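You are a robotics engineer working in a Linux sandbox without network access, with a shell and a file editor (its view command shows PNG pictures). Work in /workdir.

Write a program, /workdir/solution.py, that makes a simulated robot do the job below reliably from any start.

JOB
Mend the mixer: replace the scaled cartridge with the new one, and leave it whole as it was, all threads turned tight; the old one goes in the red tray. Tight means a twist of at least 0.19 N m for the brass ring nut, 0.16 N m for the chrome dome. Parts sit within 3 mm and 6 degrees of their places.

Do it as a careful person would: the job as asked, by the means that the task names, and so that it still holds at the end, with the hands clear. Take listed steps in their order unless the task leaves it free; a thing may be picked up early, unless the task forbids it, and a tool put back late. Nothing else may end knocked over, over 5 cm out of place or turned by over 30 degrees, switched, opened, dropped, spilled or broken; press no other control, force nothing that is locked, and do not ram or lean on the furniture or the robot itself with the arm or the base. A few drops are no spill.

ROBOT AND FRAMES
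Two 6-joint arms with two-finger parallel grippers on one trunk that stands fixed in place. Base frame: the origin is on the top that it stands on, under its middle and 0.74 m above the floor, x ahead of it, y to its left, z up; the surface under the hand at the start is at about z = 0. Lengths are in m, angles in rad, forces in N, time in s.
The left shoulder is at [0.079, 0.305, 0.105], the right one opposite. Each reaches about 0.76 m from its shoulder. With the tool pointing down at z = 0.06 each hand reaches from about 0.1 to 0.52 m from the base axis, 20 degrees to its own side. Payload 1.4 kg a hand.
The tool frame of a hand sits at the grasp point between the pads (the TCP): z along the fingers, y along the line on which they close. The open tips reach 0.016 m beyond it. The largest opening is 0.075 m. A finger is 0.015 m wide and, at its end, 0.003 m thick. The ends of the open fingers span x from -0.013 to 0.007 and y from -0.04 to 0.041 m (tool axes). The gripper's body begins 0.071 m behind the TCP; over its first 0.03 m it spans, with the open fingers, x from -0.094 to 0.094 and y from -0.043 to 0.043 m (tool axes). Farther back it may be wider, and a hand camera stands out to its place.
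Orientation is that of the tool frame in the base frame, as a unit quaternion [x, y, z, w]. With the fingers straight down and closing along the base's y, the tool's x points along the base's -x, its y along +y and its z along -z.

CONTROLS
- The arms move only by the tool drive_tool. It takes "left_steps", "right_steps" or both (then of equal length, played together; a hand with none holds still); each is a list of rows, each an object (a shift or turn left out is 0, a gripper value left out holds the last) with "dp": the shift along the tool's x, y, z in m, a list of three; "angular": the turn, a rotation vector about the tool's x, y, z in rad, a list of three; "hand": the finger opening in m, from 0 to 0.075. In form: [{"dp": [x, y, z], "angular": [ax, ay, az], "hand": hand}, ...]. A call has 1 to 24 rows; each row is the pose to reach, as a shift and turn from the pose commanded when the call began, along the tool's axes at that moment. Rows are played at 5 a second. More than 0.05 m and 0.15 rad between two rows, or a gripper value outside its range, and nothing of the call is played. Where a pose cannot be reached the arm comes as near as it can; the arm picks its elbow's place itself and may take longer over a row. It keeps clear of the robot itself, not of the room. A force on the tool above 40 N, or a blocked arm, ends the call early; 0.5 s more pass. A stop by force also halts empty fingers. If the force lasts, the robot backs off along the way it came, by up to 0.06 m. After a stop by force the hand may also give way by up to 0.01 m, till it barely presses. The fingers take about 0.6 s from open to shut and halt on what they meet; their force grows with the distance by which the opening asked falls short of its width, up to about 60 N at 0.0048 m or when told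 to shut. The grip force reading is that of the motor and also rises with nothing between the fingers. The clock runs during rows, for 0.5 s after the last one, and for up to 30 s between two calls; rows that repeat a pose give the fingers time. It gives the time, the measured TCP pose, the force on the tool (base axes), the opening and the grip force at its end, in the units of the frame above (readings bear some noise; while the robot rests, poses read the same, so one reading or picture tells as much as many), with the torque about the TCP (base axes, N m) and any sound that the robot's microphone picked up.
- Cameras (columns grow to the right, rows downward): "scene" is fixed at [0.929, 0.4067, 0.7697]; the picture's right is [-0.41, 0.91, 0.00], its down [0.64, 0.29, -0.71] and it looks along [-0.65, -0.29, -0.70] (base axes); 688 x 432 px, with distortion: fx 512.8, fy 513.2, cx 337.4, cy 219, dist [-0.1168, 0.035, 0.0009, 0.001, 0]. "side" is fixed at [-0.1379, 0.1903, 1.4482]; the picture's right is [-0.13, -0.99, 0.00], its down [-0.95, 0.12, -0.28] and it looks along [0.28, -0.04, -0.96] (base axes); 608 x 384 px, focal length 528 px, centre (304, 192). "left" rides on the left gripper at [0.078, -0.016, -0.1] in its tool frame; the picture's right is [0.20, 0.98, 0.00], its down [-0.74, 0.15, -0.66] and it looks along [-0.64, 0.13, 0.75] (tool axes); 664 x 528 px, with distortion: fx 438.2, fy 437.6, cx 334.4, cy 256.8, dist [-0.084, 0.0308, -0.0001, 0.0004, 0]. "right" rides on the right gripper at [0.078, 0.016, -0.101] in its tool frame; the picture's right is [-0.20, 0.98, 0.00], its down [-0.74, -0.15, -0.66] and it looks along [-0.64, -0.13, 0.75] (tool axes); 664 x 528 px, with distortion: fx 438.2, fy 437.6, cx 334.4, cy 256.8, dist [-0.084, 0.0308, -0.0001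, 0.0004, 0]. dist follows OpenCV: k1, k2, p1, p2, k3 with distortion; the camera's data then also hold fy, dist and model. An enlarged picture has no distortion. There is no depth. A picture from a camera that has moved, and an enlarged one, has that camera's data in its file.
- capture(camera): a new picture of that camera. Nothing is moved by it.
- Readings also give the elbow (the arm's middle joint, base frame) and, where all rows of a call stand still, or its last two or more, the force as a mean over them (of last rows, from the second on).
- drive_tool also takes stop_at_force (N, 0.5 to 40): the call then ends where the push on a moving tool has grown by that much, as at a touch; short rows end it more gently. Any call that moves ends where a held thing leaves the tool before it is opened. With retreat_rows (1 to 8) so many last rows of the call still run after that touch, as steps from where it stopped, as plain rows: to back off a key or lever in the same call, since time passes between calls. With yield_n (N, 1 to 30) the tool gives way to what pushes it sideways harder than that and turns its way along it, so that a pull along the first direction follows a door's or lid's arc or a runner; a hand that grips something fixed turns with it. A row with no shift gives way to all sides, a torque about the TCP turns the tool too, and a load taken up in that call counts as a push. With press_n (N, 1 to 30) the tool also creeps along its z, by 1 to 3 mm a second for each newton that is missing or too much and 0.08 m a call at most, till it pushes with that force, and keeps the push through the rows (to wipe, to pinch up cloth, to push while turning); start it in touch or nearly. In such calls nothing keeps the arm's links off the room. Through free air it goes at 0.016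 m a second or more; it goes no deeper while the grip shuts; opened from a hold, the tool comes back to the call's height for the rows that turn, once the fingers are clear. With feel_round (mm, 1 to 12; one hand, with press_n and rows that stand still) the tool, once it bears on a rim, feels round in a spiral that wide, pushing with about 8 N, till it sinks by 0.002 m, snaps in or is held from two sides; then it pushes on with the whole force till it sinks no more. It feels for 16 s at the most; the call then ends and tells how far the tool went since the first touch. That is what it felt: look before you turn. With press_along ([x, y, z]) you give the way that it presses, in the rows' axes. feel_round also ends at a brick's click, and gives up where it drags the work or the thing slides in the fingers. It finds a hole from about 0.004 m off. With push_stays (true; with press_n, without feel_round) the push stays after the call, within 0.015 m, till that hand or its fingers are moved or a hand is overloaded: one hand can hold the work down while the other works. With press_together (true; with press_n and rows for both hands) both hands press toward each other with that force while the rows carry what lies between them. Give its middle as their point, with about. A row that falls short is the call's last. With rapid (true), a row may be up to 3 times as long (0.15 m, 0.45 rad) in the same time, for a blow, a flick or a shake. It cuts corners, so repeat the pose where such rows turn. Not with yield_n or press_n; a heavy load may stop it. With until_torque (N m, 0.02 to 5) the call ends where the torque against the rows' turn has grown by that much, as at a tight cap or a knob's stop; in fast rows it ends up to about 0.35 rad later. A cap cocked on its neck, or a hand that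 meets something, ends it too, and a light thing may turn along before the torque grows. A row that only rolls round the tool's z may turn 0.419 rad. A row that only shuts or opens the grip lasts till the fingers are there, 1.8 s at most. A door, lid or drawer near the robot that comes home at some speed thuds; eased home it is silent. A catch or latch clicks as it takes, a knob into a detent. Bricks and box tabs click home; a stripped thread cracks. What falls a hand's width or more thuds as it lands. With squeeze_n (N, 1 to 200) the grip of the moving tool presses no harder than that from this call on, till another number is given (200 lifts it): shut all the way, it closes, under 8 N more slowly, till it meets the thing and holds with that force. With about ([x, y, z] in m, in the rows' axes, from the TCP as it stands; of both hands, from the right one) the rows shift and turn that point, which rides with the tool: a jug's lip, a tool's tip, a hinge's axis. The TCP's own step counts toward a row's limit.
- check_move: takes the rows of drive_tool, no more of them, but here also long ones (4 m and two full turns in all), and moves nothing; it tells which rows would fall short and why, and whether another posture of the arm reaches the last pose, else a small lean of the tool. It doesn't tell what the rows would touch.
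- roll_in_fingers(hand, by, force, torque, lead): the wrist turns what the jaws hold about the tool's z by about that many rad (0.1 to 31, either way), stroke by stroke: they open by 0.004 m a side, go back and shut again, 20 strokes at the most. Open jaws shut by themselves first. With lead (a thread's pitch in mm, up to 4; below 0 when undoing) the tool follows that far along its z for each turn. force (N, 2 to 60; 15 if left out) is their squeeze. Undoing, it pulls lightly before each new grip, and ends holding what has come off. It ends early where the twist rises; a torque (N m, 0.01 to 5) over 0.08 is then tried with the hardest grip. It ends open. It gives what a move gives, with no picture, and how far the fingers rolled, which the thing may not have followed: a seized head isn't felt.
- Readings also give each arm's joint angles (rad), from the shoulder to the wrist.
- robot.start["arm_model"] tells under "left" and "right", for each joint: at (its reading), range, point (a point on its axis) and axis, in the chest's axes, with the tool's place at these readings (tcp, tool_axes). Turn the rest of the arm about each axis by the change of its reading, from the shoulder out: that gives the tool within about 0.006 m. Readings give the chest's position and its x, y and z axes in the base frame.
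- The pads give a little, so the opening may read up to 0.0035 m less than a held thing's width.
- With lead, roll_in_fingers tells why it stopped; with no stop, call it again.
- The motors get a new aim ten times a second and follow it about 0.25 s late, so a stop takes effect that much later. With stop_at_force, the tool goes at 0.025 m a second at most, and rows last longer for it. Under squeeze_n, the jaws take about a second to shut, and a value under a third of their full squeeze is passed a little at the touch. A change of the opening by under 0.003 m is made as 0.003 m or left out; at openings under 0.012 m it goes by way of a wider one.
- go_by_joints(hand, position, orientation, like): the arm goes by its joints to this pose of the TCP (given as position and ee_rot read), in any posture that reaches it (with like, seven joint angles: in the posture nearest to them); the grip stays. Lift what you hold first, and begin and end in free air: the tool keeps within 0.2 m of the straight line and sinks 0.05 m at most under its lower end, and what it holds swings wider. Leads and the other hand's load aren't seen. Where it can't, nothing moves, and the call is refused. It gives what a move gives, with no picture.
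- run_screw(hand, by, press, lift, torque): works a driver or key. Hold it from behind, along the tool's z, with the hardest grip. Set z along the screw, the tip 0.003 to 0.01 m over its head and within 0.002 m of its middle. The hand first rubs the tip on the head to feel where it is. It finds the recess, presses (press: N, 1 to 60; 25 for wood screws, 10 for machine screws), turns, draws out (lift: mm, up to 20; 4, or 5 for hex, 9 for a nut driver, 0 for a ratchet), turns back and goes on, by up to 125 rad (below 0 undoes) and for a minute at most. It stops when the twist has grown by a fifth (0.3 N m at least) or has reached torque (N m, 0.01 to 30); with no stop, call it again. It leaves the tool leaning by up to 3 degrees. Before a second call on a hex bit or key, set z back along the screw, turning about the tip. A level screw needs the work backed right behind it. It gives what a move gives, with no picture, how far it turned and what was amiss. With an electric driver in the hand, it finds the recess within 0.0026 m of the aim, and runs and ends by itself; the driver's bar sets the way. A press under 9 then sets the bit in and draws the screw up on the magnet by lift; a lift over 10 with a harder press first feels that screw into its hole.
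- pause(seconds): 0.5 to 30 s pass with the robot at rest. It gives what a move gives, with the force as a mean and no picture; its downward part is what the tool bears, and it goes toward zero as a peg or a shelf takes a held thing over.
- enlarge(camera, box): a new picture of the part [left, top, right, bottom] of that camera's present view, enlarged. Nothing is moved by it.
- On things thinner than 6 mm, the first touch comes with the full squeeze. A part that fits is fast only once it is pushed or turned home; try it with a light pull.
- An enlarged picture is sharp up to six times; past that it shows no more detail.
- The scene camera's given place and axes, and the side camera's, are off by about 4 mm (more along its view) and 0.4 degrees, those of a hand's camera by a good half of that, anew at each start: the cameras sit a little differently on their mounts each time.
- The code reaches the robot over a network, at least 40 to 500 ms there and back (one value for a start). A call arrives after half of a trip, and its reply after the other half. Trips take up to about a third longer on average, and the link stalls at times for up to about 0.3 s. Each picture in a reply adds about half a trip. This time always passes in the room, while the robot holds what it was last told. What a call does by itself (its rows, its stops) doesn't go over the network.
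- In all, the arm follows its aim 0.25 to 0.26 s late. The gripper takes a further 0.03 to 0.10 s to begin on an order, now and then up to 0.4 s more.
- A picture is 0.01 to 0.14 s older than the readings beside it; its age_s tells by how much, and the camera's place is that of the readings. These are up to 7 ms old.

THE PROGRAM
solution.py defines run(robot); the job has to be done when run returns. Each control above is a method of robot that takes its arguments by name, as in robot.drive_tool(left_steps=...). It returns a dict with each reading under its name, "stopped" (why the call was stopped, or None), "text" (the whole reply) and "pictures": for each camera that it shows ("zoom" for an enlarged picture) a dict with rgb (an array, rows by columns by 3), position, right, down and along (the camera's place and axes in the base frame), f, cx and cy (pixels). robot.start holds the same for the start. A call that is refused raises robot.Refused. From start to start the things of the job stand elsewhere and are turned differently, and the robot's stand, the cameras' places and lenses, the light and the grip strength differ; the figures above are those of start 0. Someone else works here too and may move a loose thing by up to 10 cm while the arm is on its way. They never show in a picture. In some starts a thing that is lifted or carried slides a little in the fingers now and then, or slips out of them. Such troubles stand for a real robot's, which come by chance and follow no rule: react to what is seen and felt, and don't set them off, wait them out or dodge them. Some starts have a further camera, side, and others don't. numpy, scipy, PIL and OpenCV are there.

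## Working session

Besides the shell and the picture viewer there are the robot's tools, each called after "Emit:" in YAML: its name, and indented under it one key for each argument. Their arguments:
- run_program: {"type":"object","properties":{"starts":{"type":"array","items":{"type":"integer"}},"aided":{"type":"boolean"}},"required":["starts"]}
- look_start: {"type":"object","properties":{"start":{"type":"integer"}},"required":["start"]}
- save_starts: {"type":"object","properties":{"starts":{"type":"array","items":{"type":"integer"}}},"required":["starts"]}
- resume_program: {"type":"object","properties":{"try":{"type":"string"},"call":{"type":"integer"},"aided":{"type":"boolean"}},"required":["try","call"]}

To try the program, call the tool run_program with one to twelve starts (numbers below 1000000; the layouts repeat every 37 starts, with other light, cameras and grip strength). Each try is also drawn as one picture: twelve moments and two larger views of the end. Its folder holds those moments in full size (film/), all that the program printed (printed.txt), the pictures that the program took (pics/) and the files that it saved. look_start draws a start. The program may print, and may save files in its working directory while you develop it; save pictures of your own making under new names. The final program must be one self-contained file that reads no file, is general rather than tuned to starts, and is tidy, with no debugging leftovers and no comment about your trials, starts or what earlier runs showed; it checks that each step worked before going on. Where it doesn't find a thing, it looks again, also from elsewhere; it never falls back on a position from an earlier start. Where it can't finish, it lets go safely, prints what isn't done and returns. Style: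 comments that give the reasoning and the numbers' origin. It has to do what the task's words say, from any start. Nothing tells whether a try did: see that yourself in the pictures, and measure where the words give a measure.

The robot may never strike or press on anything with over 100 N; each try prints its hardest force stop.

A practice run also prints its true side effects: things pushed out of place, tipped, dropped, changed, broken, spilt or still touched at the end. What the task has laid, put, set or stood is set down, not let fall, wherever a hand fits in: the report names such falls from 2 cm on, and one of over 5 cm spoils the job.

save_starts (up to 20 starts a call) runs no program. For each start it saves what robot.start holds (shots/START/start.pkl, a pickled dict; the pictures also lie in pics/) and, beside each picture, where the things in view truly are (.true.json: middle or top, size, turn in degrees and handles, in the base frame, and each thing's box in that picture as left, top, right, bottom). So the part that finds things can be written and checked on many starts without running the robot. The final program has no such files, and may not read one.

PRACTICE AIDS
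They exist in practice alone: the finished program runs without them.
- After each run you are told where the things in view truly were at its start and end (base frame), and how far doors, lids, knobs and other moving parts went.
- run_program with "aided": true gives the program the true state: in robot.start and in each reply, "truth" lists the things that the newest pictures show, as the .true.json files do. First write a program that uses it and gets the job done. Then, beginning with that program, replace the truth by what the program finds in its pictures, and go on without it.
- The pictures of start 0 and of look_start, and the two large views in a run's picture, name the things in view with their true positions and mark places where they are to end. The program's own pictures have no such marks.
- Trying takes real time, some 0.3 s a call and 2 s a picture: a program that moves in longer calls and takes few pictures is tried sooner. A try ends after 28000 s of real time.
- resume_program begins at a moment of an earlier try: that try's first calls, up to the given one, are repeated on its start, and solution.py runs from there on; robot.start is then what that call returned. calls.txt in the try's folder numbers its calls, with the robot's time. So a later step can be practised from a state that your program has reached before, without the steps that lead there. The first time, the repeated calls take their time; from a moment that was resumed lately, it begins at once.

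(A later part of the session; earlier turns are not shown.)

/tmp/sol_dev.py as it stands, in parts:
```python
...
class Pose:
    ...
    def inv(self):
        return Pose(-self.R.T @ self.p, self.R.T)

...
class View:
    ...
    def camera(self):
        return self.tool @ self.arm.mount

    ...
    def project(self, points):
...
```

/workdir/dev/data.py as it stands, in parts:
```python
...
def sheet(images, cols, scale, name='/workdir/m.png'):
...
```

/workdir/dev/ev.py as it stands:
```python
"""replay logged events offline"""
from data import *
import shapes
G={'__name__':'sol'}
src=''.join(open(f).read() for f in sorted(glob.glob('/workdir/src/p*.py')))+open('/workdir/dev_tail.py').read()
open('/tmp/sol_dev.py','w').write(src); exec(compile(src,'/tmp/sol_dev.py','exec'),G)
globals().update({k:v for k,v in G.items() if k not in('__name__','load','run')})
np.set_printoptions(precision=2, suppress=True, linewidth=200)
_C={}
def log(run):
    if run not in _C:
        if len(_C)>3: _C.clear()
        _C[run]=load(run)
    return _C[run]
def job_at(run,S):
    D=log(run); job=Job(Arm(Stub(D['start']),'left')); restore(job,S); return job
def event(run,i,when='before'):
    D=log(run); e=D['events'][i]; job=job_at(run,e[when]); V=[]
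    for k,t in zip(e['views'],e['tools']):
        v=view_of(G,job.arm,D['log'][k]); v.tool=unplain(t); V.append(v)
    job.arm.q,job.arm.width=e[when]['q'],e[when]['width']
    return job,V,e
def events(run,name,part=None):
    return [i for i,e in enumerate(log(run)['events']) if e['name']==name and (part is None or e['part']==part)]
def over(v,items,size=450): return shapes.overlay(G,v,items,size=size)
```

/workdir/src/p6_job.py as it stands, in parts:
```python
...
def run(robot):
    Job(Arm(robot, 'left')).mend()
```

Emit:
run_program:
  starts: [108,109,110,111,112,113,114,115]
  aided: true

```text
start 108: the program ran to its end; ended at 565 s after 291 calls; force stops 0; side effects: none; picture: runs/035_start108/film.png
truly, at the start (base frame, m): new cartridge middle [0.24, 0.398, 0.047], turned 65.0 degrees; chrome dome middle [0.335, 0.195, 0.126], turned -180.0 degrees; tap lever middle [0.299, 0.195, 0.152], turned -180.0 degrees; scrap top [0.36, 0.345, 0.014], turned -90.0 degrees; red tray middle [0.36, 0.345, 0.023], turned -90.0 degrees; basin mixer middle [0.317, 0.195, 0.064], turned -180.0 degrees; basin mixer leaflet middle [0.589, -0.207, 0.133], turned -91.0 degrees; tap board middle [0.32, 0.12, 0.005], turned -90.0 degrees; yellow t-shirt middle [0.49, 0.532, 0.022], its own corners (two of the hem, then the upper outer ends) [[0.513, 0.481, 0.003], [0.484, 0.536, 0.002], [0.552, 0.564, 0.001], [0.375, 0.488, 0.002]], the middle of its top edge [0.455, 0.577, 0.002], 22% lying open
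truly, at the end (base frame, m): new cartridge middle [0.24, 0.398, 0.047], turned 65.0 degrees; brass ring nut middle [0.335, 0.195, 0.126], turned -163.0 degrees; chrome dome middle [0.274, -0.044, 0.018], turned 29.0 degrees; tap lever middle [0.266, 0.064, 0.022], turned -1.0 degrees; scaled cartridge middle [0.335, 0.194, 0.113], turned -180.0 degrees; scrap top [0.36, 0.345, 0.014], turned -90.0 degrees; yellow t-shirt middle [0.487, 0.532, 0.021], its own corners (two of the hem, then the upper outer ends) [[0.512, 0.477, 0.002], [0.483, 0.536, 0.002], [0.552, 0.564, 0.001], [0.368, 0.498, 0.002]], the middle of its top edge [0.455, 0.579, 0.002], 22% lying open; red tray middle [0.36, 0.345, 0.023], turned -90.0 degrees; basin mixer leaflet middle [0.589, -0.207, 0.133], turned -91.0 degrees; basin mixer middle [0.317, 0.195, 0.064], turned -180.0 degrees; tap board middle [0.32, 0.12, 0.005], turned -90.0 degrees
Trying again: injected drop.
Trying again: injected drop.
Trying again: injected drop.
EXC GiveUp('the ring nut is nowhere to be found where the hand can get at it') [291]   e23 measure nut v63 False [0.29] mine d=[ 65.  294.9  17.8] yaw=-1 tilt=180 | true nut(old) d=[  0.   0. 117.] yaw=17 tilt=0
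calls 291 views 64 real 1143 cpu 85

start 109: the program ran to its end; ended at 639 s after 324 calls; force stops 1, the hardest at 48 N; side effects: bm worn was dropped, not set down; picture: runs/035_start109/film.png
truly, at the start (base frame, m): new cartridge middle [0.244, 0.366, 0.047], turned -32.0 degrees; chrome dome middle [0.335, 0.195, 0.126], turned -180.0 degrees; tap lever middle [0.299, 0.195, 0.152], turned -180.0 degrees; scrap top [0.36, 0.345, 0.014], turned -90.0 degrees; red tray middle [0.36, 0.345, 0.023], turned -90.0 degrees; basin mixer middle [0.317, 0.195, 0.064], turned -180.0 degrees; basin mixer leaflet middle [0.584, -0.218, 0.133], turned -96.0 degrees; tap board middle [0.32, 0.12, 0.005], turned -90.0 degrees; yellow t-shirt middle [0.49, 0.532, 0.022], its own corners (two of the hem, then the upper outer ends) [[0.513, 0.481, 0.003], [0.484, 0.536, 0.002], [0.552, 0.564, 0.001], [0.375, 0.488, 0.002]], the middle of its top edge [0.455, 0.577, 0.002], 22% lying open
truly, at the end (base frame, m): new cartridge middle [0.244, 0.366, 0.047], turned -32.0 degrees; brass ring nut middle [0.227, -0.08, 0.019], turned 60.0 degrees; chrome dome middle [0.379, 0.058, 0.034], turned -32.0 degrees; tap lever middle [0.214, 0.109, 0.028], turned 103.0 degrees; scaled cartridge middle [0.359, 0.342, 0.032], turned 0.0 degrees; scrap top [0.36, 0.345, 0.014], turned -90.0 degrees; red tray middle [0.36, 0.345, 0.023], turned -90.0 degrees; basin mixer middle [0.317, 0.195, 0.064], turned -180.0 degrees; basin mixer leaflet middle [0.584, -0.218, 0.133], turned -96.0 degrees; yellow t-shirt middle [0.49, 0.532, 0.022], its own corners (two of the hem, then the upper outer ends) [[0.513, 0.481, 0.003], [0.484, 0.536, 0.002], [0.552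, 0.564, 0.001], [0.375, 0.488, 0.002]], the middle of its top edge [0.455, 0.577, 0.002], 22% lying open; tap board middle [0.32, 0.12, 0.005], turned -90.0 degrees
Trying again: injected drop.
Trying again: injected drop.
Trying again: a move ended early: stopped in row 4 (left hand): the force on the tool passed its limit at 48 N (the readings are from after the stop); the commanded pose is now the measured one.
Trying again: injected drop.
Trying again: injected drop.
EXC GiveUp('stop') [321]   press from mine d=[ 25.6 185.9  39.8] yaw=112 tilt=90 | true old d=[ 24. 149.  19.] yaw=-180 tilt=90 -> short 2.0 lag 2.0 F=6.8 w=33.5 true ol
calls 324 views 60 real 1033 cpu 89

start 110: the program ran to its end; ended at 295 s after 114 calls; force stops 0; side effects: none; picture: runs/035_start110/film.png
truly, at the start (base frame, m): new cartridge middle [0.136, 0.451, 0.018], turned -90.0 degrees; chrome dome middle [0.382, 0.247, 0.126], turned 161.0 degrees; tap lever middle [0.348, 0.259, 0.152], turned 161.0 degrees; scrap top [0.36, 0.445, 0.014], turned -90.0 degrees; red tray middle [0.36, 0.445, 0.023], turned -90.0 degrees; basin mixer middle [0.365, 0.253, 0.064], turned 161.0 degrees; tap board middle [0.32, 0.22, 0.005], turned -90.0 degrees; basin mixer leaflet middle [0.61, -0.114, 0.133], turned -89.0 degrees; yellow t-shirt middle [0.49, 0.632, 0.022], its own corners (two of the hem, then the upper outer ends) [[0.513, 0.581, 0.003], [0.484, 0.636, 0.002], [0.552, 0.664, 0.001], [0.375, 0.588, 0.002]], the middle of its top edge [0.455, 0.677, 0.002], 22% lying open; iron middle [0.741, -0.52, 0.196], turned -90.0 degrees
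truly, at the end (base frame, m): new cartridge middle [0.136, 0.451, 0.018], turned -90.0 degrees; chrome dome middle [0.382, 0.247, 0.126], turned 161.0 degrees; tap lever middle [0.348, 0.258, 0.153], turned 162.0 degrees; scrap top [0.36, 0.445, 0.014], turned -90.0 degrees; basin mixer middle [0.365, 0.253, 0.064], turned 161.0 degrees; red tray middle [0.36, 0.445, 0.023], turned -90.0 degrees; basin mixer leaflet middle [0.61, -0.114, 0.133], turned -89.0 degrees; tap board middle [0.32, 0.22, 0.005], turned -90.0 degrees; iron middle [0.741, -0.52, 0.196], turned -90.0 degrees; yellow t-shirt middle [0.49, 0.632, 0.022], its own corners (two of the hem, then the upper outer ends) [[0.513, 0.581, 0.003], [0.484, 0.636, 0.002], [0.552, 0.664, 0.001], [0.375, 0.588, 0.002]], the middle of its top edge [0.455, 0.677, 0.002], 22% lying open
Trying again: injected drop.
EXC GiveUp('the lever is nowhere to be found where the hand can get at it') [114]   e8 search lever v43 0 []  | true lever d=[  0.2  -0.3 137. ] yaw=1 tilt=0
calls 114 views 44 real 1180 cpu 593

start 111: the program ran to its end; ended at 772 s after 288 calls; force stops 1, the hardest at 40 N; side effects: none; picture: runs/035_start111/film.png
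truly, at the start (base frame, m): new cartridge middle [0.232, 0.484, 0.047], turned 71.0 degrees; chrome dome middle [0.382, 0.247, 0.126], turned 161.0 degrees; tap lever middle [0.348, 0.259, 0.152], turned 161.0 degrees; scrap top [0.36, 0.445, 0.014], turned -90.0 degrees; red tray middle [0.36, 0.445, 0.023], turned -90.0 degrees; basin mixer middle [0.365, 0.253, 0.064], turned 161.0 degrees; tap board middle [0.32, 0.22, 0.005], turned -90.0 degrees; basin mixer leaflet middle [0.581, -0.092, 0.133], turned -88.0 degrees; yellow t-shirt middle [0.49, 0.632, 0.022], its own corners (two of the hem, then the upper outer ends) [[0.513, 0.581, 0.003], [0.484, 0.636, 0.002], [0.552, 0.664, 0.001], [0.375, 0.588, 0.002]], the middle of its top edge [0.455, 0.677, 0.002], 22% lying open; iron middle [0.741, -0.52, 0.196], turned -90.0 degrees
truly, at the end (base frame, m): new cartridge middle [0.232, 0.484, 0.047], turned 71.0 degrees; brass ring nut middle [0.382, 0.247, 0.121], turned 161.0 degrees; chrome dome middle [0.375, 0.174, 0.027], turned -34.0 degrees; tap lever middle [0.228, 0.156, 0.022], turned 150.0 degrees; scaled cartridge middle [0.382, 0.246, 0.113], turned 165.0 degrees; scrap top [0.36, 0.445, 0.014], turned -90.0 degrees; basin mixer middle [0.365, 0.253, 0.064], turned 161.0 degrees; tap board middle [0.32, 0.22, 0.005], turned -90.0 degrees; red tray middle [0.36, 0.445, 0.023], turned -90.0 degrees; basin mixer leaflet middle [0.65, -0.111, 0.133], turned -95.0 degrees; yellow t-shirt middle [0.49, 0.632, 0.022], its own corners (two of the hem, then the upper outer ends) [[0.513, 0.581, 0.003], [0.484, 0.636, 0.002], [0.552, 0.664, 0.001], [0.375, 0.588, 0.002]], the middle of its top edge [0.455, 0.677, 0.002], 22% lying open; iron middle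 [0.741, -0.52, 0.196], turned -90.0 degrees
Trying again: injected drop.
Trying again: injected drop.
Trying again: a move ended early: stopped in row 6 (left hand): the force on the tool passed its limit at 40 N (the readings are from after the stop); the commanded pose is now the measured one.
EXC GiveUp('the chrome dome is nowhere to be found where the hand can get at it') [288]   e27 measure dome v76 False [0.08] mine d=[59.5 19.8 22.8] yaw=-161 tilt=0 | true dome d=[ -7.  -73.1   8. ] yaw=165 tilt=24
calls 288 views 77 real 1317 cpu 312

start 112: the program ran to its end; ended at 775 s after 333 calls; force stops 2, the hardest at 59 N; side effects: bm dome on the floor; picture: runs/035_start112/film.png
truly, at the start (base frame, m): new cartridge middle [0.212, 0.409, 0.047], turned 83.0 degrees; chrome dome middle [0.382, 0.247, 0.126], turned 161.0 degrees; tap lever middle [0.348, 0.259, 0.152], turned 161.0 degrees; scrap top [0.36, 0.445, 0.014], turned -90.0 degrees; red tray middle [0.36, 0.445, 0.023], turned -90.0 degrees; basin mixer middle [0.365, 0.253, 0.064], turned 161.0 degrees; tap board middle [0.32, 0.22, 0.005], turned -90.0 degrees; basin mixer leaflet middle [0.595, -0.063, 0.133], turned -93.0 degrees; yellow t-shirt middle [0.49, 0.632, 0.022], its own corners (two of the hem, then the upper outer ends) [[0.513, 0.581, 0.003], [0.484, 0.636, 0.002], [0.552, 0.664, 0.001], [0.375, 0.588, 0.002]], the middle of its top edge [0.455, 0.677, 0.002], 22% lying open; iron middle [0.741, -0.52, 0.196], turned -90.0 degrees
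truly, at the end (base frame, m): 
truly, parts that move: iron heat dial turns from 0 (shut) to 270 (open) degrees: 0 at the start, 0 to 0 on the way, 0 at the end
Trying again: injected drop.
Trying again: a move ended early: stopped in row 2 (left hand): the force on the tool passed its limit at 52 N (the readings are from after the stop); the commanded pose is now the measured one.
Trying again: a move ended early: stopped in row 2 (left hand): the force on the tool passed its limit at 59 N (the readings are from after the stop); the commanded pose is now the measured one.
Trying again: a move is out of reach.
Trying again: injected drop.
EXC GiveUp('the chrome dome is nowhere to be found where the hand can get at it') [333]   e29 measure dome v69 False [0.28] mine d=[-85.4 234.3  33. ] yaw=-151 tilt=90 | true dome(old) d=[ 113.  1496.9 -745. ] yaw=128 tilt=149
calls 333 views 70 real 1260 cpu 222

start 113: the program ran to its end; ended at 638 s after 297 calls; force stops 0; side effects: none; picture: runs/035_start113/film.png
truly, at the start (base frame, m): new cartridge middle [0.194, 0.442, 0.047], turned 3.0 degrees; chrome dome middle [0.382, 0.247, 0.126], turned 161.0 degrees; tap lever middle [0.348, 0.259, 0.152], turned 161.0 degrees; scrap top [0.36, 0.445, 0.014], turned -90.0 degrees; red tray middle [0.36, 0.445, 0.023], turned -90.0 degrees; basin mixer middle [0.365, 0.253, 0.064], turned 161.0 degrees; tap board middle [0.32, 0.22, 0.005], turned -90.0 degrees; basin mixer leaflet middle [0.594, -0.117, 0.133], turned -91.0 degrees; yellow t-shirt middle [0.49, 0.632, 0.022], its own corners (two of the hem, then the upper outer ends) [[0.513, 0.581, 0.003], [0.484, 0.636, 0.002], [0.552, 0.664, 0.001], [0.375, 0.588, 0.002]], the middle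 of its top edge [0.455, 0.677, 0.002], 22% lying open; iron middle [0.741, -0.52, 0.196], turned -90.0 degrees
truly, at the end (base frame, m): new cartridge middle [0.358, 0.445, 0.051], turned 31.0 degrees; brass ring nut middle [0.351, 0.134, 0.019], turned 154.0 degrees; chrome dome middle [0.351, 0.065, 0.018], turned -37.0 degrees; tap lever middle [0.254, 0.032, 0.028], turned -71.0 degrees; scaled cartridge middle [0.368, 0.249, 0.138], turned 176.0 degrees; scrap top [0.36, 0.445, 0.014], turned -90.0 degrees; red tray middle [0.36, 0.445, 0.023], turned -90.0 degrees; basin mixer middle [0.365, 0.253, 0.064], turned 161.0 degrees; yellow t-shirt middle [0.49, 0.632, 0.022], its own corners (two of the hem, then the upper outer ends) [[0.513, 0.581, 0.003], [0.484, 0.636, 0.002], [0.552, 0.664, 0.001], [0.375, 0.588, 0.002]], the middle of its top edge [0.455, 0.677, 0.002], 22% lying open; basin mixer leaflet middle [0.594, -0.117, 0.133], turned -91.0 degrees; tap board middle [0.32, 0.22, 0.005], turned -90.0 degrees; iron middle [0.741, -0.52, 0.196], turned -90.0 degrees
truly, parts that move: iron heat dial turns from 0 (shut) to 270 (open) degrees: 0 at the start, 0 to 0 on the way, 0 at the end
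Trying again: injected drop.
Trying again: injected drop.
Trying again: injected drop.
Trying again: injected drop.
EXC GiveUp('stop') [294]   press from mine d=[-20.9 196.6  21.4] yaw=-131 tilt=0 | true old(old) d=[-14.    1.9  97. ] yaw=14 tilt=34 -> short 3.3 lag 3.3 F=10.2 w=8.4 t
calls 297 views 51 real 1109 cpu 136

start 114: the program ran to its end; ended at 514 s after 245 calls; force stops 0; side effects: none; picture: runs/035_start114/film.png
truly, at the start (base frame, m): new cartridge middle [0.137, 0.23, 0.017], turned 85.0 degrees; chrome dome middle [0.335, 0.195, 0.126], turned -180.0 degrees; tap lever middle [0.299, 0.195, 0.152], turned -180.0 degrees; scrap top [0.36, 0.345, 0.014], turned -90.0 degrees; red tray middle [0.36, 0.345, 0.023], turned -90.0 degrees; basin mixer middle [0.317, 0.195, 0.064], turned -180.0 degrees; tap board middle [0.32, 0.12, 0.005], turned -90.0 degrees; basin mixer leaflet middle [0.593, -0.146, 0.133], turned -95.0 degrees; yellow t-shirt middle [0.49, 0.532, 0.022], its own corners (two of the hem, then the upper outer ends) [[0.513, 0.481, 0.003], [0.484, 0.536, 0.002], [0.552, 0.564, 0.001], [0.375, 0.488, 0.002]], the middle of its top edge [0.455, 0.577, 0.002], 22% lying open
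truly, at the end (base frame, m): new cartridge middle [0.137, 0.23, 0.017], turned 85.0 degrees; brass ring nut middle [0.335, 0.195, 0.121], turned -180.0 degrees; chrome dome middle [0.339, 0.125, 0.027], turned -10.0 degrees; tap lever middle [0.201, 0.003, 0.024], turned -130.0 degrees; scaled cartridge middle [0.335, 0.194, 0.113], turned -180.0 degrees; scrap top [0.36, 0.345, 0.014], turned -90.0 degrees; yellow t-shirt middle [0.49, 0.532, 0.022], its own corners (two of the hem, then the upper outer ends) [[0.513, 0.481, 0.003], [0.484, 0.536, 0.002], [0.552, 0.564, 0.001], [0.375, 0.488, 0.002]], the middle of its top edge [0.455, 0.577, 0.002], 22% lying open; red tray middle [0.36, 0.345, 0.023], turned -90.0 degrees; basin mixer leaflet middle [0.593, -0.146, 0.133], turned -95.0 degrees; basin mixer middle [0.317, 0.195, 0.064], turned -180.0 degrees; tap board middle [0.32, 0.12, 0.005], turned -90.0 degrees
Trying again: injected drop.
Trying again: injected drop.
EXC GiveUp('the chrome dome is nowhere to be found where the hand can get at it') [245]   e21 measure dome v57 False [0.36] mine d=[ 58.9 282.7  22.9] yaw=33 tilt=90 | true dome d=[  4. -70.   8.] yaw=170 tilt=25
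calls 245 views 58 real 868 cpu 183

start 115: the program ran to its end; ended at 362 s after 129 calls; force stops 0; side effects: none; picture: runs/035_start115/film.png
truly, at the start (base frame, m): new cartridge middle [0.215, 0.383, 0.047], turned 29.0 degrees; chrome dome middle [0.335, 0.195, 0.126], turned -180.0 degrees; tap lever middle [0.299, 0.195, 0.152], turned -180.0 degrees; scrap top [0.36, 0.345, 0.014], turned -90.0 degrees; red tray middle [0.36, 0.345, 0.023], turned -90.0 degrees; basin mixer middle [0.317, 0.195, 0.064], turned -180.0 degrees; basin mixer leaflet middle [0.589, -0.236, 0.133], turned -86.0 degrees; tap board middle [0.32, 0.12, 0.005], turned -90.0 degrees; yellow t-shirt middle [0.49, 0.532, 0.022], its own corners (two of the hem, then the upper outer ends) [[0.513, 0.481, 0.003], [0.484, 0.536, 0.002], [0.552, 0.564, 0.001], [0.375, 0.488, 0.002]], the middle of its top edge [0.455, 0.577, 0.002], 22% lying open
truly, at the end (base frame, m): new cartridge middle [0.215, 0.383, 0.047], turned 30.0 degrees; chrome dome middle [0.335, 0.195, 0.126], turned -180.0 degrees; tap lever middle [0.271, 0.122, 0.028], turned -179.0 degrees; scaled cartridge middle [0.335, 0.194, 0.113], turned -180.0 degrees; scrap top [0.36, 0.345, 0.014], turned -90.0 degrees; basin mixer leaflet middle [0.589, -0.236, 0.133], turned -86.0 degrees; basin mixer middle [0.317, 0.195, 0.064], turned -180.0 degrees; tap board middle [0.32, 0.12, 0.005], turned -90.0 degrees
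Trying again: injected drop.
EXC GiveUp('the lever is nowhere to be found where the hand can get at it') [129]   e11 search lever v46 0 []  | true lever d=[-28.  -72.4   0. ] yaw=1 tilt=148
calls 129 views 47 real 1328 cpu 702
```

```bash
cd /workdir; for s in 108 109 110 111; do echo "--- $s"; grep -E "RECOVER|search.* (lever|dome|nut|old)|e[0-9]+ measure (lever|dome|nut|old)|pick|!" runs/035_start$s/notes.txt | grep -v "heard: pop" | sed 's/ mine d=/ /g; s/injected drop//; s/ \[\] / /; s/  */ /g; s/a move ended early: stopped in//; s/(the readings.*measured one//' | cut -c1-200 | head -34; done
```

```text
--- 108
[ 46] ! heard: thud
[ 46] RECOVER w=0.0 z=186 true lever d=[ 18. -164.4 2. ] yaw=82 tilt=176
[ 55] e2 search lever v19 2 0.69 [ 19.5 -163. 36.8] yaw=83 tilt=177 ; 0.37 [-62.9 -35.6 44.5] yaw=-178 tilt=90 | true lever d=[ 18. -164.4 2. ] yaw=82 tilt=176
[ 55] pick lever pad [ 0. -0. 9.] z [-0.6 0. 10. ] access 1.00
[ 60] e3 measure lever v20 True [0.56] [ 19. -162.3 35.3] yaw=82 tilt=176 | true lever d=[ 18. -164.4 2. ] yaw=82 tilt=176
[104] RECOVER w=0.0 z=193 true dome d=[ -11. -153. 9.] yaw=165 tilt=10
[114] e7 search dome v25 1 0.43 [ -19.8 -151.8 32.6] yaw=-18 tilt=90 | true dome d=[ -11. -153. 9.] yaw=165 tilt=10
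[114] pick dome pad [0. 0. 4.] z [10. 0. 0.] access 0.99
[119] e8 measure dome v26 False [0.28] [ -19.8 -151.8 32.6] yaw=-18 tilt=90 | true dome d=[ -11. -153. 9.] yaw=165 tilt=10
[129] e9 search dome v30 1 0.42 [ -6.7 -156.4 24.5] yaw=-0 tilt=171 | true dome d=[ -11. -153. 9.] yaw=165 tilt=10
[129] pick dome pad [-0. 0. 4.] z [-6.1 -5.8 5.4] access 0.57
[133] e10 measure dome v31 True [0.4] [ -1.4 -161. 24.1] yaw=-0 tilt=171 | true dome d=[ -11. -153. 9.] yaw=165 tilt=10
[193] RECOVER w=0.0 z=197 true nut d=[ 0. 0. 117.] yaw=17 tilt=0
[203] e14 search nut v36 0 | true nut d=[ 0. 0. 117.] yaw=17 tilt=0
[213] e15 search nut v40 0 | true nut d=[ 0. 0. 117.] yaw=17 tilt=0
[226] e16 search nut v46 2 0.59 [192.1 239.2 20. ] yaw=135 tilt=97 ; 0.45 [ 67.7 281.3 20.4] yaw=30 tilt=97 | true nut(old) d=[ 0. 0. 117.] yaw=17 tilt=0
[226] pick nut pad [ 0. -0. 14.] z [ 7.3 -0. -6.8] access 0.10
[231] e17 measure nut v47 False [0.07] [192.1 239.2 20. ] yaw=135 tilt=97 | true nut(old) d=[ 0. 0. 117.] yaw=17 tilt=0
[231] pick nut pad [ 0. -0. 5.] z [ 8.4 -2.4 4.8] access 0.93
[236] e18 measure nut v48 True [0.38] [ 67.4 279.6 19.9] yaw=34 tilt=97 | true nut(old) d=[ 0. 0. 117.] yaw=17 tilt=0
[251] e19 search nut v51 0 | true nut d=[ 0. 0. 117.] yaw=17 tilt=0
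[261] e20 search nut v55 0 | true nut d=[ 0. 0. 117.] yaw=17 tilt=0
[275] e21 search nut v61 3 0.55 [ 91.6 265.3 19.9] yaw=-117 tilt=97 ; 0.53 [ 65. 294.9 17.8] yaw=-1 tilt=180 | true nut(old) d=[ 0. 0. 117.] yaw=17 tilt=0
[275] pick nut pad [-0. -0. 5.] z [ 9.3 2.7 -2.6] access 0.92
[279] e22 measure nut v62 True [0.33] [ 95.2 262.8 20.3] yaw=-123 tilt=97 | true nut(old) d=[ 0. 0. 117.] yaw=17 tilt=0
[286] pick nut pad [ 0. -0. 5.] z [-7.5 -0. 6.6] access 0.76
[291] e23 measure nut v63 False [0.29] [ 65. 294.9 17.8] yaw=-1 tilt=180 | true nut(old) d=[ 0. 0. 117.] yaw=17 tilt=0
 self.pick_up(part)
 File "solution.py", line 1765, in pick_up
--- 109
[ 46] ! heard: thud
[ 46] RECOVER w=0.0 z=188 true lever d=[ -38.8 -180.4 2. ] yaw=33 tilt=176
[ 56] e2 search lever v19 1 0.52 [ -37.8 -182.1 35.6] yaw=31 tilt=177 | true lever d=[ -38.8 -180.4 2. ] yaw=33 tilt=176
[ 56] pick lever pad [-0. -0. 9.] z [-7.9 0. 6.1] access 1.00
[ 61] e3 measure lever v20 True [0.74] [ -35.8 -181. 35.4] yaw=33 tilt=176 | true lever d=[ -38.8 -180.4 2. ] yaw=33 tilt=176
[106] ! heard: thud
[106] RECOVER w=0.0 z=189 true dome d=[ -2. -123. 10.] yaw=-147 tilt=0
[116] e7 search dome v25 4 0.51 [-159.8 48.7 23.3] yaw=1 tilt=93 ; 0.49 [ -7.9 -124.5 26.7] yaw=-3 tilt=180 | true dome d=[ -2. -123. 10.] yaw=-147 tilt=0
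[125] e8 search_top dome v28 0 | true dome d=[ -2. -123. 10.] yaw=-147 tilt=0
[126] ! left hand would fall short: row 5, 6 (row 5: the arm would meet the robot's body; short by 0.005 m and 0.0 rad
[130] pick dome pad [0. 0. 4.] z [ 9.6 -2.7 0.6] access 0.33
[134] e9 measure dome v29 False [0.23] [-159.8 48.7 23.3] yaw=1 tilt=93 | true dome d=[ -2. -123. 10.] yaw=-147 tilt=0
[134] pick dome pad [-0. 0. 4.] z [-6.5 -3.8 6.6] access 0.75
[139] e10 measure dome v30 True [0.62] [ -3.3 -121.4 25.1] yaw=-3 tilt=180 | true dome d=[ -2. -123. 10.] yaw=-147 tilt=0
[141] ! stopped in row 4 (left hand): the force on the tool passed its limit at 48 N (the readings are from after the 
[141] RECOVER  row 4 (left hand): the force on the tool passed its limit at 48 N  w=58.9 z=39 -
[151] e11 search dome v33 2 0.47 [ -5.1 -123.3 25.9] yaw=-1 tilt=180 ; 0.40 [-65.8 -48.3 45.7] yaw=-88 tilt=90 | true dome d=[ -2. -123. 10.] yaw=-147 tilt=0
[151] pick dome pad [-0. 0. 4.] z [-7.3 -1.9 6.6] access 0.83
[155] e12 measure dome v34 True [0.6] [ -4.6 -122.4 25.3] yaw=-1 tilt=180 | true dome d=[ -2. -123. 10.] yaw=-147 tilt=0
[212] ! heard: thud
[212] RECOVER w=0.0 z=194 true nut d=[ 36. -95. 10.] yaw=-89 tilt=0
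[222] e16 search nut v39 1 0.53 [ 30.9 -95.5 28. ] yaw=1 tilt=180 | true nut d=[ 36. -95. 10.] yaw=-89 tilt=0
[222] pick nut pad [-0. 0. 5.] z [ 0.9 -3.3 9.4] access 0.37
[227] e17 measure nut v40 False [0.28] [ 30.9 -95.5 28. ] yaw=1 tilt=180 | true nut d=[ 36. -95. 10.] yaw=-89 tilt=0
[238] e18 search nut v44 1 0.60 [ 29.4 -98.5 28.1] yaw=-3 tilt=180 | true nut d=[ 36. -95. 10.] yaw=-89 tilt=0
[238] pick nut pad [ 0. -0. 5.] z [-0. 0. 10.] access 0.38
[242] e19 measure nut v45 False [0.26] [ 29.4 -98.5 28.1] yaw=-3 tilt=180 | true nut d=[ 36. -95. 10.] yaw=-89 tilt=0
[257] e20 search nut v51 3 0.55 [ 30.4 -94.9 27.6] yaw=-2 tilt=180 ; 0.48 [ 80.7 278.1 0.2] yaw=180 tilt=0 | true nut d=[ 36. -95. 10.] yaw=-89 tilt=0
[257] pick nut pad [-0. 0. 5.] z [-0. 0. 10.] access 0.35
[262] e21 measure nut v52 True [0.4] [ 35.3 -99.1 28.1] yaw=-2 tilt=180 | true nut d=[ 36. -95. 10.] yaw=-89 tilt=0
[291] ! heard: thud
[291] RECOVER w=0.0 z=219 true old d=[ 27. 164. 11.] yaw=1 tilt=90
[300] e25 search old v57 2 0.65 [ 27.3 127.1 32.4] yaw=-88 tilt=90 ; 0.40 [110. 243.7 17.8] yaw=-49 tilt=90 | true old d=[ 27. 164. 11.] yaw=1 tilt=90
[300] pick old pad [-0. -0. 16.] z [10. -0. -0.] access 1.00
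--- 110
[ 47] RECOVER w=0.0 z=187 true lever d=[ 0.2 -0.3 137. ] yaw=1 tilt=0
[ 56] e2 search lever v19 1 0.38 [-89.4 -18.2 45.1] yaw=-175 tilt=90 | true lever d=[ 0.2 -0.3 137. ] yaw=1 tilt=0
[ 56] pick lever pad [-0. -0. 9.] z [ 1.3 -9.9 0. ] access 1.00
[ 61] e3 measure lever v20 False [0.25] [-89.4 -18.2 45.1] yaw=-175 tilt=90 | true lever d=[ 0.2 -0.3 137. ] yaw=1 tilt=0
[ 72] e4 search lever v24 0 | true lever d=[ 0.2 -0.3 137. ] yaw=1 tilt=0
[ 85] e5 search lever v30 1 0.51 [ 146.2 -291.5 0.2] yaw=80 tilt=0 | true lever d=[ 0.2 -0.3 137. ] yaw=1 tilt=0
[ 92] e6 search lever v33 0 | true lever d=[ 0.2 -0.3 137. ] yaw=1 tilt=0
[101] e7 search lever v37 0 | true lever d=[ 0.2 -0.3 137. ] yaw=1 tilt=0
[114] e8 search lever v43 0 | true lever d=[ 0.2 -0.3 137. ] yaw=1 tilt=0
 self.pick_up(part)
 File "solution.py", line 1765, in pick_up
--- 111
[ 50] ! heard: thud
[ 50] RECOVER w=0.0 z=183 true lever d=[-54.2 -68.3 -3. ] yaw=-15 tilt=161
[ 60] e2 search lever v19 1 0.36 [-58.1 -70.8 32.3] yaw=-25 tilt=90 | true lever d=[-54.2 -68.3 -3. ] yaw=-15 tilt=161
[ 60] pick lever pad [ 0. 0. 14.] z [ 0.8 6.4 -7.6] access 1.00
[ 64] e3 measure lever v20 True [0.47] [-64.2 -82.8 32.2] yaw=-35 tilt=90 | true lever d=[-54.2 -68.3 -3. ] yaw=-15 tilt=161
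[ 81] e4 search lever v24 1 0.50 [-48.6 -74.5 37.6] yaw=-10 tilt=177 | true lever d=[-46.1 -70.8 -1. ] yaw=-5 tilt=166
[ 81] pick lever pad [-0. -0. 9.] z [-0.6 -0. 10. ] access 0.06
[ 86] e5 measure lever v25 True [0.6] [-46.7 -73.9 36.3] yaw=-9 tilt=177 | true lever d=[-46.1 -70.8 -1. ] yaw=-5 tilt=166
[134] ! heard: thud
[134] RECOVER w=0.0 z=191 true dome d=[ -7. -73.1 8. ] yaw=165 tilt=24
[143] e9 search dome v30 1 0.37 [ 95.4 -145. 23.1] yaw=-74 tilt=90 | true dome d=[ -7. -73.1 8. ] yaw=165 tilt=24
[143] pick dome pad [0. 0. 4.] z [ 9.6 -2.8 -0. ] access 0.50
[148] e10 measure dome v31 False [0.23] [ 95.4 -145. 23.1] yaw=-74 tilt=90 | true dome d=[ -7. -73.1 8. ] yaw=165 tilt=24
[158] e11 search dome v35 2 0.48 [-206.6 -286.5 23.5] yaw=9 tilt=93 ; 0.36 [ 154.5 -323.2 23. ] yaw=58 tilt=90 | true dome d=[ -7. -73.1 8. ] yaw=165 tilt=24
[158] pick dome pad [ 0. -0. 4.] z [10. -0.1 0.4] access 1.00
[163] e12 measure dome v36 False [0.15] [-206.6 -286.5 23.5] yaw=9 tilt=93 | true dome d=[ -7. -73.1 8. ] yaw=165 tilt=24
[163] pick dome pad [0. 0. 4.] z [ 9. -3.3 2.9] access 0.10
[168] e13 measure dome v37 False [0.18] [ 154.5 -323.2 23. ] yaw=58 tilt=90 | true dome d=[ -7. -73.1 8. ] yaw=165 tilt=24
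[183] e14 search dome v43 4 0.57 [-390.6 -228.6 23. ] yaw=-70 tilt=90 ; 0.54 [ 195.4 -152. 23. ] yaw=112 tilt=90 | true dome d=[ -7. -73.1 8. ] yaw=165 tilt=24
[183] pick dome pad [ 0. 0. 14.] z [ 6.4 -0. -7.6] access 1.00
[188] e15 measure dome v44 False [0.12] [-390.6 -228.6 23. ] yaw=-70 tilt=90 | true dome d=[ -7. -73.1 8. ] yaw=165 tilt=24
[188] pick dome pad [ 0. -0. 14.] z [ 6.4 0. -7.6] access 0.10
[193] ! stopped in row 6 (left hand): the force on the tool passed its limit at 40 N (the readings are from after the 
[193] RECOVER  row 6 (left hand): the force on the tool passed its limit at 40 N  w=58.9 z=148 -
[203] e16 search dome v47 2 0.46 [ 316.9 -165.3 23.1] yaw=97 tilt=90 ; 0.42 [ 156. -269.5 22.8] yaw=158 tilt=90 | true dome d=[ -7. -73.1 8. ] yaw=165 tilt=24
[212] e17 search dome v51 5 0.48 [ 237.6 -343.5 23.2] yaw=-75 tilt=90 ; 0.44 [ 339.8 -294.4 23.2] yaw=97 tilt=90 | true dome d=[ -7. -73.1 8. ] yaw=165 tilt=24
[226] e18 search dome v57 2 0.55 [-389.4 -228.8 23.1] yaw=-73 tilt=90 ; 0.43 [ 20.1 330.8 23.1] yaw=37 tilt=90 | true dome d=[ -7. -73.1 8. ] yaw=165 tilt=24
[226] pick dome pad [-0. -0. 14.] z [ 6.4 0. -7.6] access 1.00
[230] e19 measure dome v58 False [0.09] [-389.4 -228.8 23.1] yaw=-73 tilt=90 | true dome d=[ -7. -73.1 8. ] yaw=165 tilt=24
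[230] pick dome pad [-0. 0. 4.] z [ 8.9 -2.6 3.7] access 0.94
[236] e20 measure dome v59 False [0.27] [ 20.1 330.8 23.1] yaw=37 tilt=90 | true dome d=[ -7. -73.1 8. ] yaw=165 tilt=24
[245] e21 search dome v62 2 0.53 [ 165.9 -252.1 22.8] yaw=-120 tilt=90 ; 0.47 [ 194.4 -177.4 23. ] yaw=-116 tilt=90 | true dome d=[ -7. -73.1 8. ] yaw=165 tilt=24
[245] pick dome pad [0. 0. 4.] z [ 9.6 -2.8 -0. ] access 0.10
[249] e22 measure dome v63 False [0.22] [ 165.9 -252.1 22.8] yaw=-120 tilt=90 | true dome d=[ -7. -73.1 8. ] yaw=165 tilt=24
```

```bash
cd /workdir && for s in 112 113 114 115; do echo "--- $s"; grep -E "RECOVER|search.* (lever|dome|nut|old)|!" runs/035_start$s/notes.txt | grep -v "heard: pop" | sed 's/ mine d=/ /g; s/injected drop//; s/ \[\] / /; s/  */ /g; s/a move ended early: stopped in//; s/(the readings.*measured one//' | cut -c1-170 | head -12; done; cd dev; cat > d23.py <<'E'
from ev import *
tiles=[]
def crop(run,i,r=0.045,pt=None):
    job,V,e=event(run,i,'after'); v=V[0]; part=getattr(job,e['part'])
    pose=v.tool@job.grip.inv() if part is job.held else part.pose
    p=pose(part.centre); c=v.project(p).astype(int); h=int(v.focal[0]*r/np.linalg.norm(p-v.camera.p))
    im=np.pad(v.rgb,((300,300),(300,300),(0,0)))[c[1]+300-h:c[1]+300+h,c[0]+300-h:c[0]+300+h]
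    im=cv2.resize(im,(380,380),interpolation=cv2.INTER_CUBIC); cv2.putText(im,f"{run[-3:]} e{i} t={e['truth'].get(e['part'],{}).get('tilt')}",(5,18),0,0.6,(255,255,0),2); tiles.append(im)
crop('035_start109',3,0.06); crop('035_start109',4,0.06); crop('035_start109',12); crop('035_start109',13)
crop('035_start109',17); crop('035_start109',21); crop('035_start108',10); crop('035_start111',5,0.06)
sheet(tiles,4,1)
E
python d23.py
```

```text
--- 112
[ 48] ! heard: thud
[ 48] RECOVER w=0.0 z=188 true lever d=[-77.1 -79.8 -1. ] yaw=5 tilt=90
[ 58] e2 search lever v19 1 0.68 [-75.8 -64. 33. ] yaw=4 tilt=90 | true lever d=[-77.1 -79.8 -1. ] yaw=5 tilt=90
[ 65] ! stopped in row 2 (left hand): the force on the tool passed its limit at 52 N (the readings are from after the 
[ 65] RECOVER  row 2 (left hand): the force on the tool passed its limit at 52 N  w=57.8 z=56 -
[ 76] e4 search lever v23 1 0.48 [-76.1 -64.5 32.2] yaw=3 tilt=90 | true lever d=[-77.1 -78.8 -1. ] yaw=5 tilt=90
[ 84] ! stopped in row 2 (left hand): the force on the tool passed its limit at 59 N (the readings are from after the 
[ 84] RECOVER  row 2 (left hand): the force on the tool passed its limit at 59 N  w=57.8 z=54 -
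[ 95] e6 search lever v27 1 0.61 [ -85. -116.5 37.6] yaw=0 tilt=177 | true lever d=[ -83.2 -116.5 2. ] yaw=-1 tilt=176
[111] RECOVER a move is out of reach w=43.7 z=55 true lever d=[ -90.7 -107.3 22. ] yaw=30 tilt=89
[138] e13 search lever v34 1 0.59 [-157.2 -141.6 37.2] yaw=-55 tilt=177 | true lever d=[-153.9 -140.4 2. ] yaw=-53 tilt=176
[190] ! heard: thud, thud
--- 113
[ 46] ! heard: thud
[ 46] RECOVER w=0.0 z=186 true lever d=[ -53.1 -141.6 2. ] yaw=23 tilt=176
[ 56] e2 search lever v19 1 0.53 [ -53.8 -142.9 37.4] yaw=20 tilt=177 | true lever d=[ -53.1 -141.6 2. ] yaw=23 tilt=176
[106] ! heard: thud
[106] RECOVER w=0.0 z=192 true dome d=[ 14. -110.1 10. ] yaw=70 tilt=0
[115] e7 search dome v25 1 0.49 [ 5.6 -112.9 26.8] yaw=19 tilt=180 | true dome d=[ 14. -110.1 10. ] yaw=70 tilt=0
[175] ! heard: thud
[175] RECOVER w=0.0 z=194 true nut d=[-40. -77.1 10. ] yaw=-77 tilt=0
[185] e12 search nut v31 1 0.47 [-49.4 -80.8 10.1] yaw=-157 tilt=0 | true nut d=[-40. -77.1 10. ] yaw=-77 tilt=0
[218] RECOVER w=0.0 z=217 true old d=[-14. 1.9 97. ] yaw=14 tilt=34
[227] e17 search old v37 0 | true old d=[-14. 1.9 97. ] yaw=14 tilt=34
[237] e18 search old v41 1 0.38 [-44. 80.5 40.2] yaw=91 tilt=90 | true old d=[-14. 1.9 97. ] yaw=14 tilt=34
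--- 114
[ 47] ! heard: thud
[ 47] RECOVER w=0.0 z=187 true lever d=[ -48.4 -148.4 2. ] yaw=9 tilt=176
[ 56] e2 search lever v19 2 0.63 [ -46.3 -151.1 37.3] yaw=12 tilt=177 ; 0.42 [-66.5 -37.1 44.9] yaw=-177 tilt=90 | true lever d=[ -48.4 -148.4 2. ] yaw=9 tilt=176
[106] ! heard: thud
[106] RECOVER w=0.0 z=190 true dome d=[ 4. -70. 8.] yaw=170 tilt=25
[116] e7 search dome v25 4 0.45 [-132. -209. 37.] yaw=-177 tilt=93 ; 0.41 [ -96. -225.6 32.9] yaw=169 tilt=90 | true dome d=[ 4. -70. 8.] yaw=170 tilt=25
[137] e10 search dome v31 1 0.49 [-161.3 32.8 23.5] yaw=2 tilt=95 | true dome d=[ 4. -70. 8.] yaw=170 tilt=25
[140] ! left hand would fall short: row 6 (row 6: the arm would meet the robot's body; short by 0.014 m and 0.0 rad; n
[141] ! left hand would fall short: row 5, 6 (row 5: the arm would meet the robot's body; short by 0.019 m and 0.0 rad
[161] e12 search dome v38 4 0.43 [-40. 135.8 29.4] yaw=162 tilt=87 ; 0.41 [-118.8 -227. 32.9] yaw=-12 tilt=90 | true dome d=[ 4. -70. 8.] yaw=170 tilt=25
[178] e15 search dome v43 1 0.48 [ -85.1 -177.1 29.6] yaw=-167 tilt=95 | true dome d=[ 4. -70. 8.] yaw=170 tilt=25
[200] e17 search dome v48 3 0.58 [-70.6 -42.5 45.7] yaw=-178 tilt=90 ; 0.46 [-148.1 32.6 23.1] yaw=-174 tilt=90 | true dome d=[ 4. -70. 8.] yaw=170 tilt=25
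--- 115
[ 45] ! heard: thud
[ 45] RECOVER w=0.0 z=187 true lever d=[-28. -72.4 0. ] yaw=1 tilt=148
[ 55] e2 search lever v19 2 0.36 [-129.3 -157.3 19.6] yaw=-96 tilt=102 ; 0.35 [ 8.4 -34.7 45.2] yaw=-0 tilt=90 | true lever d=[-28. -72.4 0. ] yaw=1 tilt=148
[ 75] e5 search lever v25 0 | true lever d=[-28. -72.4 0. ] yaw=1 tilt=148
[ 88] e6 search lever v31 4 0.41 [-131.1 -339.2 24.7] yaw=-94 tilt=110 ; 0.41 [ 172.8 -369.8 0.1] yaw=61 tilt=0 | true lever d=[-28. -72.4 0. ] yaw=1 tilt=148
[100] e8 search lever v35 0 | true lever d=[-28. -72.4 0. ] yaw=1 tilt=148
[109] e9 search lever v39 1 0.36 [ 6.4 -36. 45.4] yaw=-2 tilt=90 | true lever d=[-28. -72.4 0. ] yaw=1 tilt=148
[129] e11 search lever v46 0 | true lever d=[-28. -72.4 0. ] yaw=1 tilt=148
```

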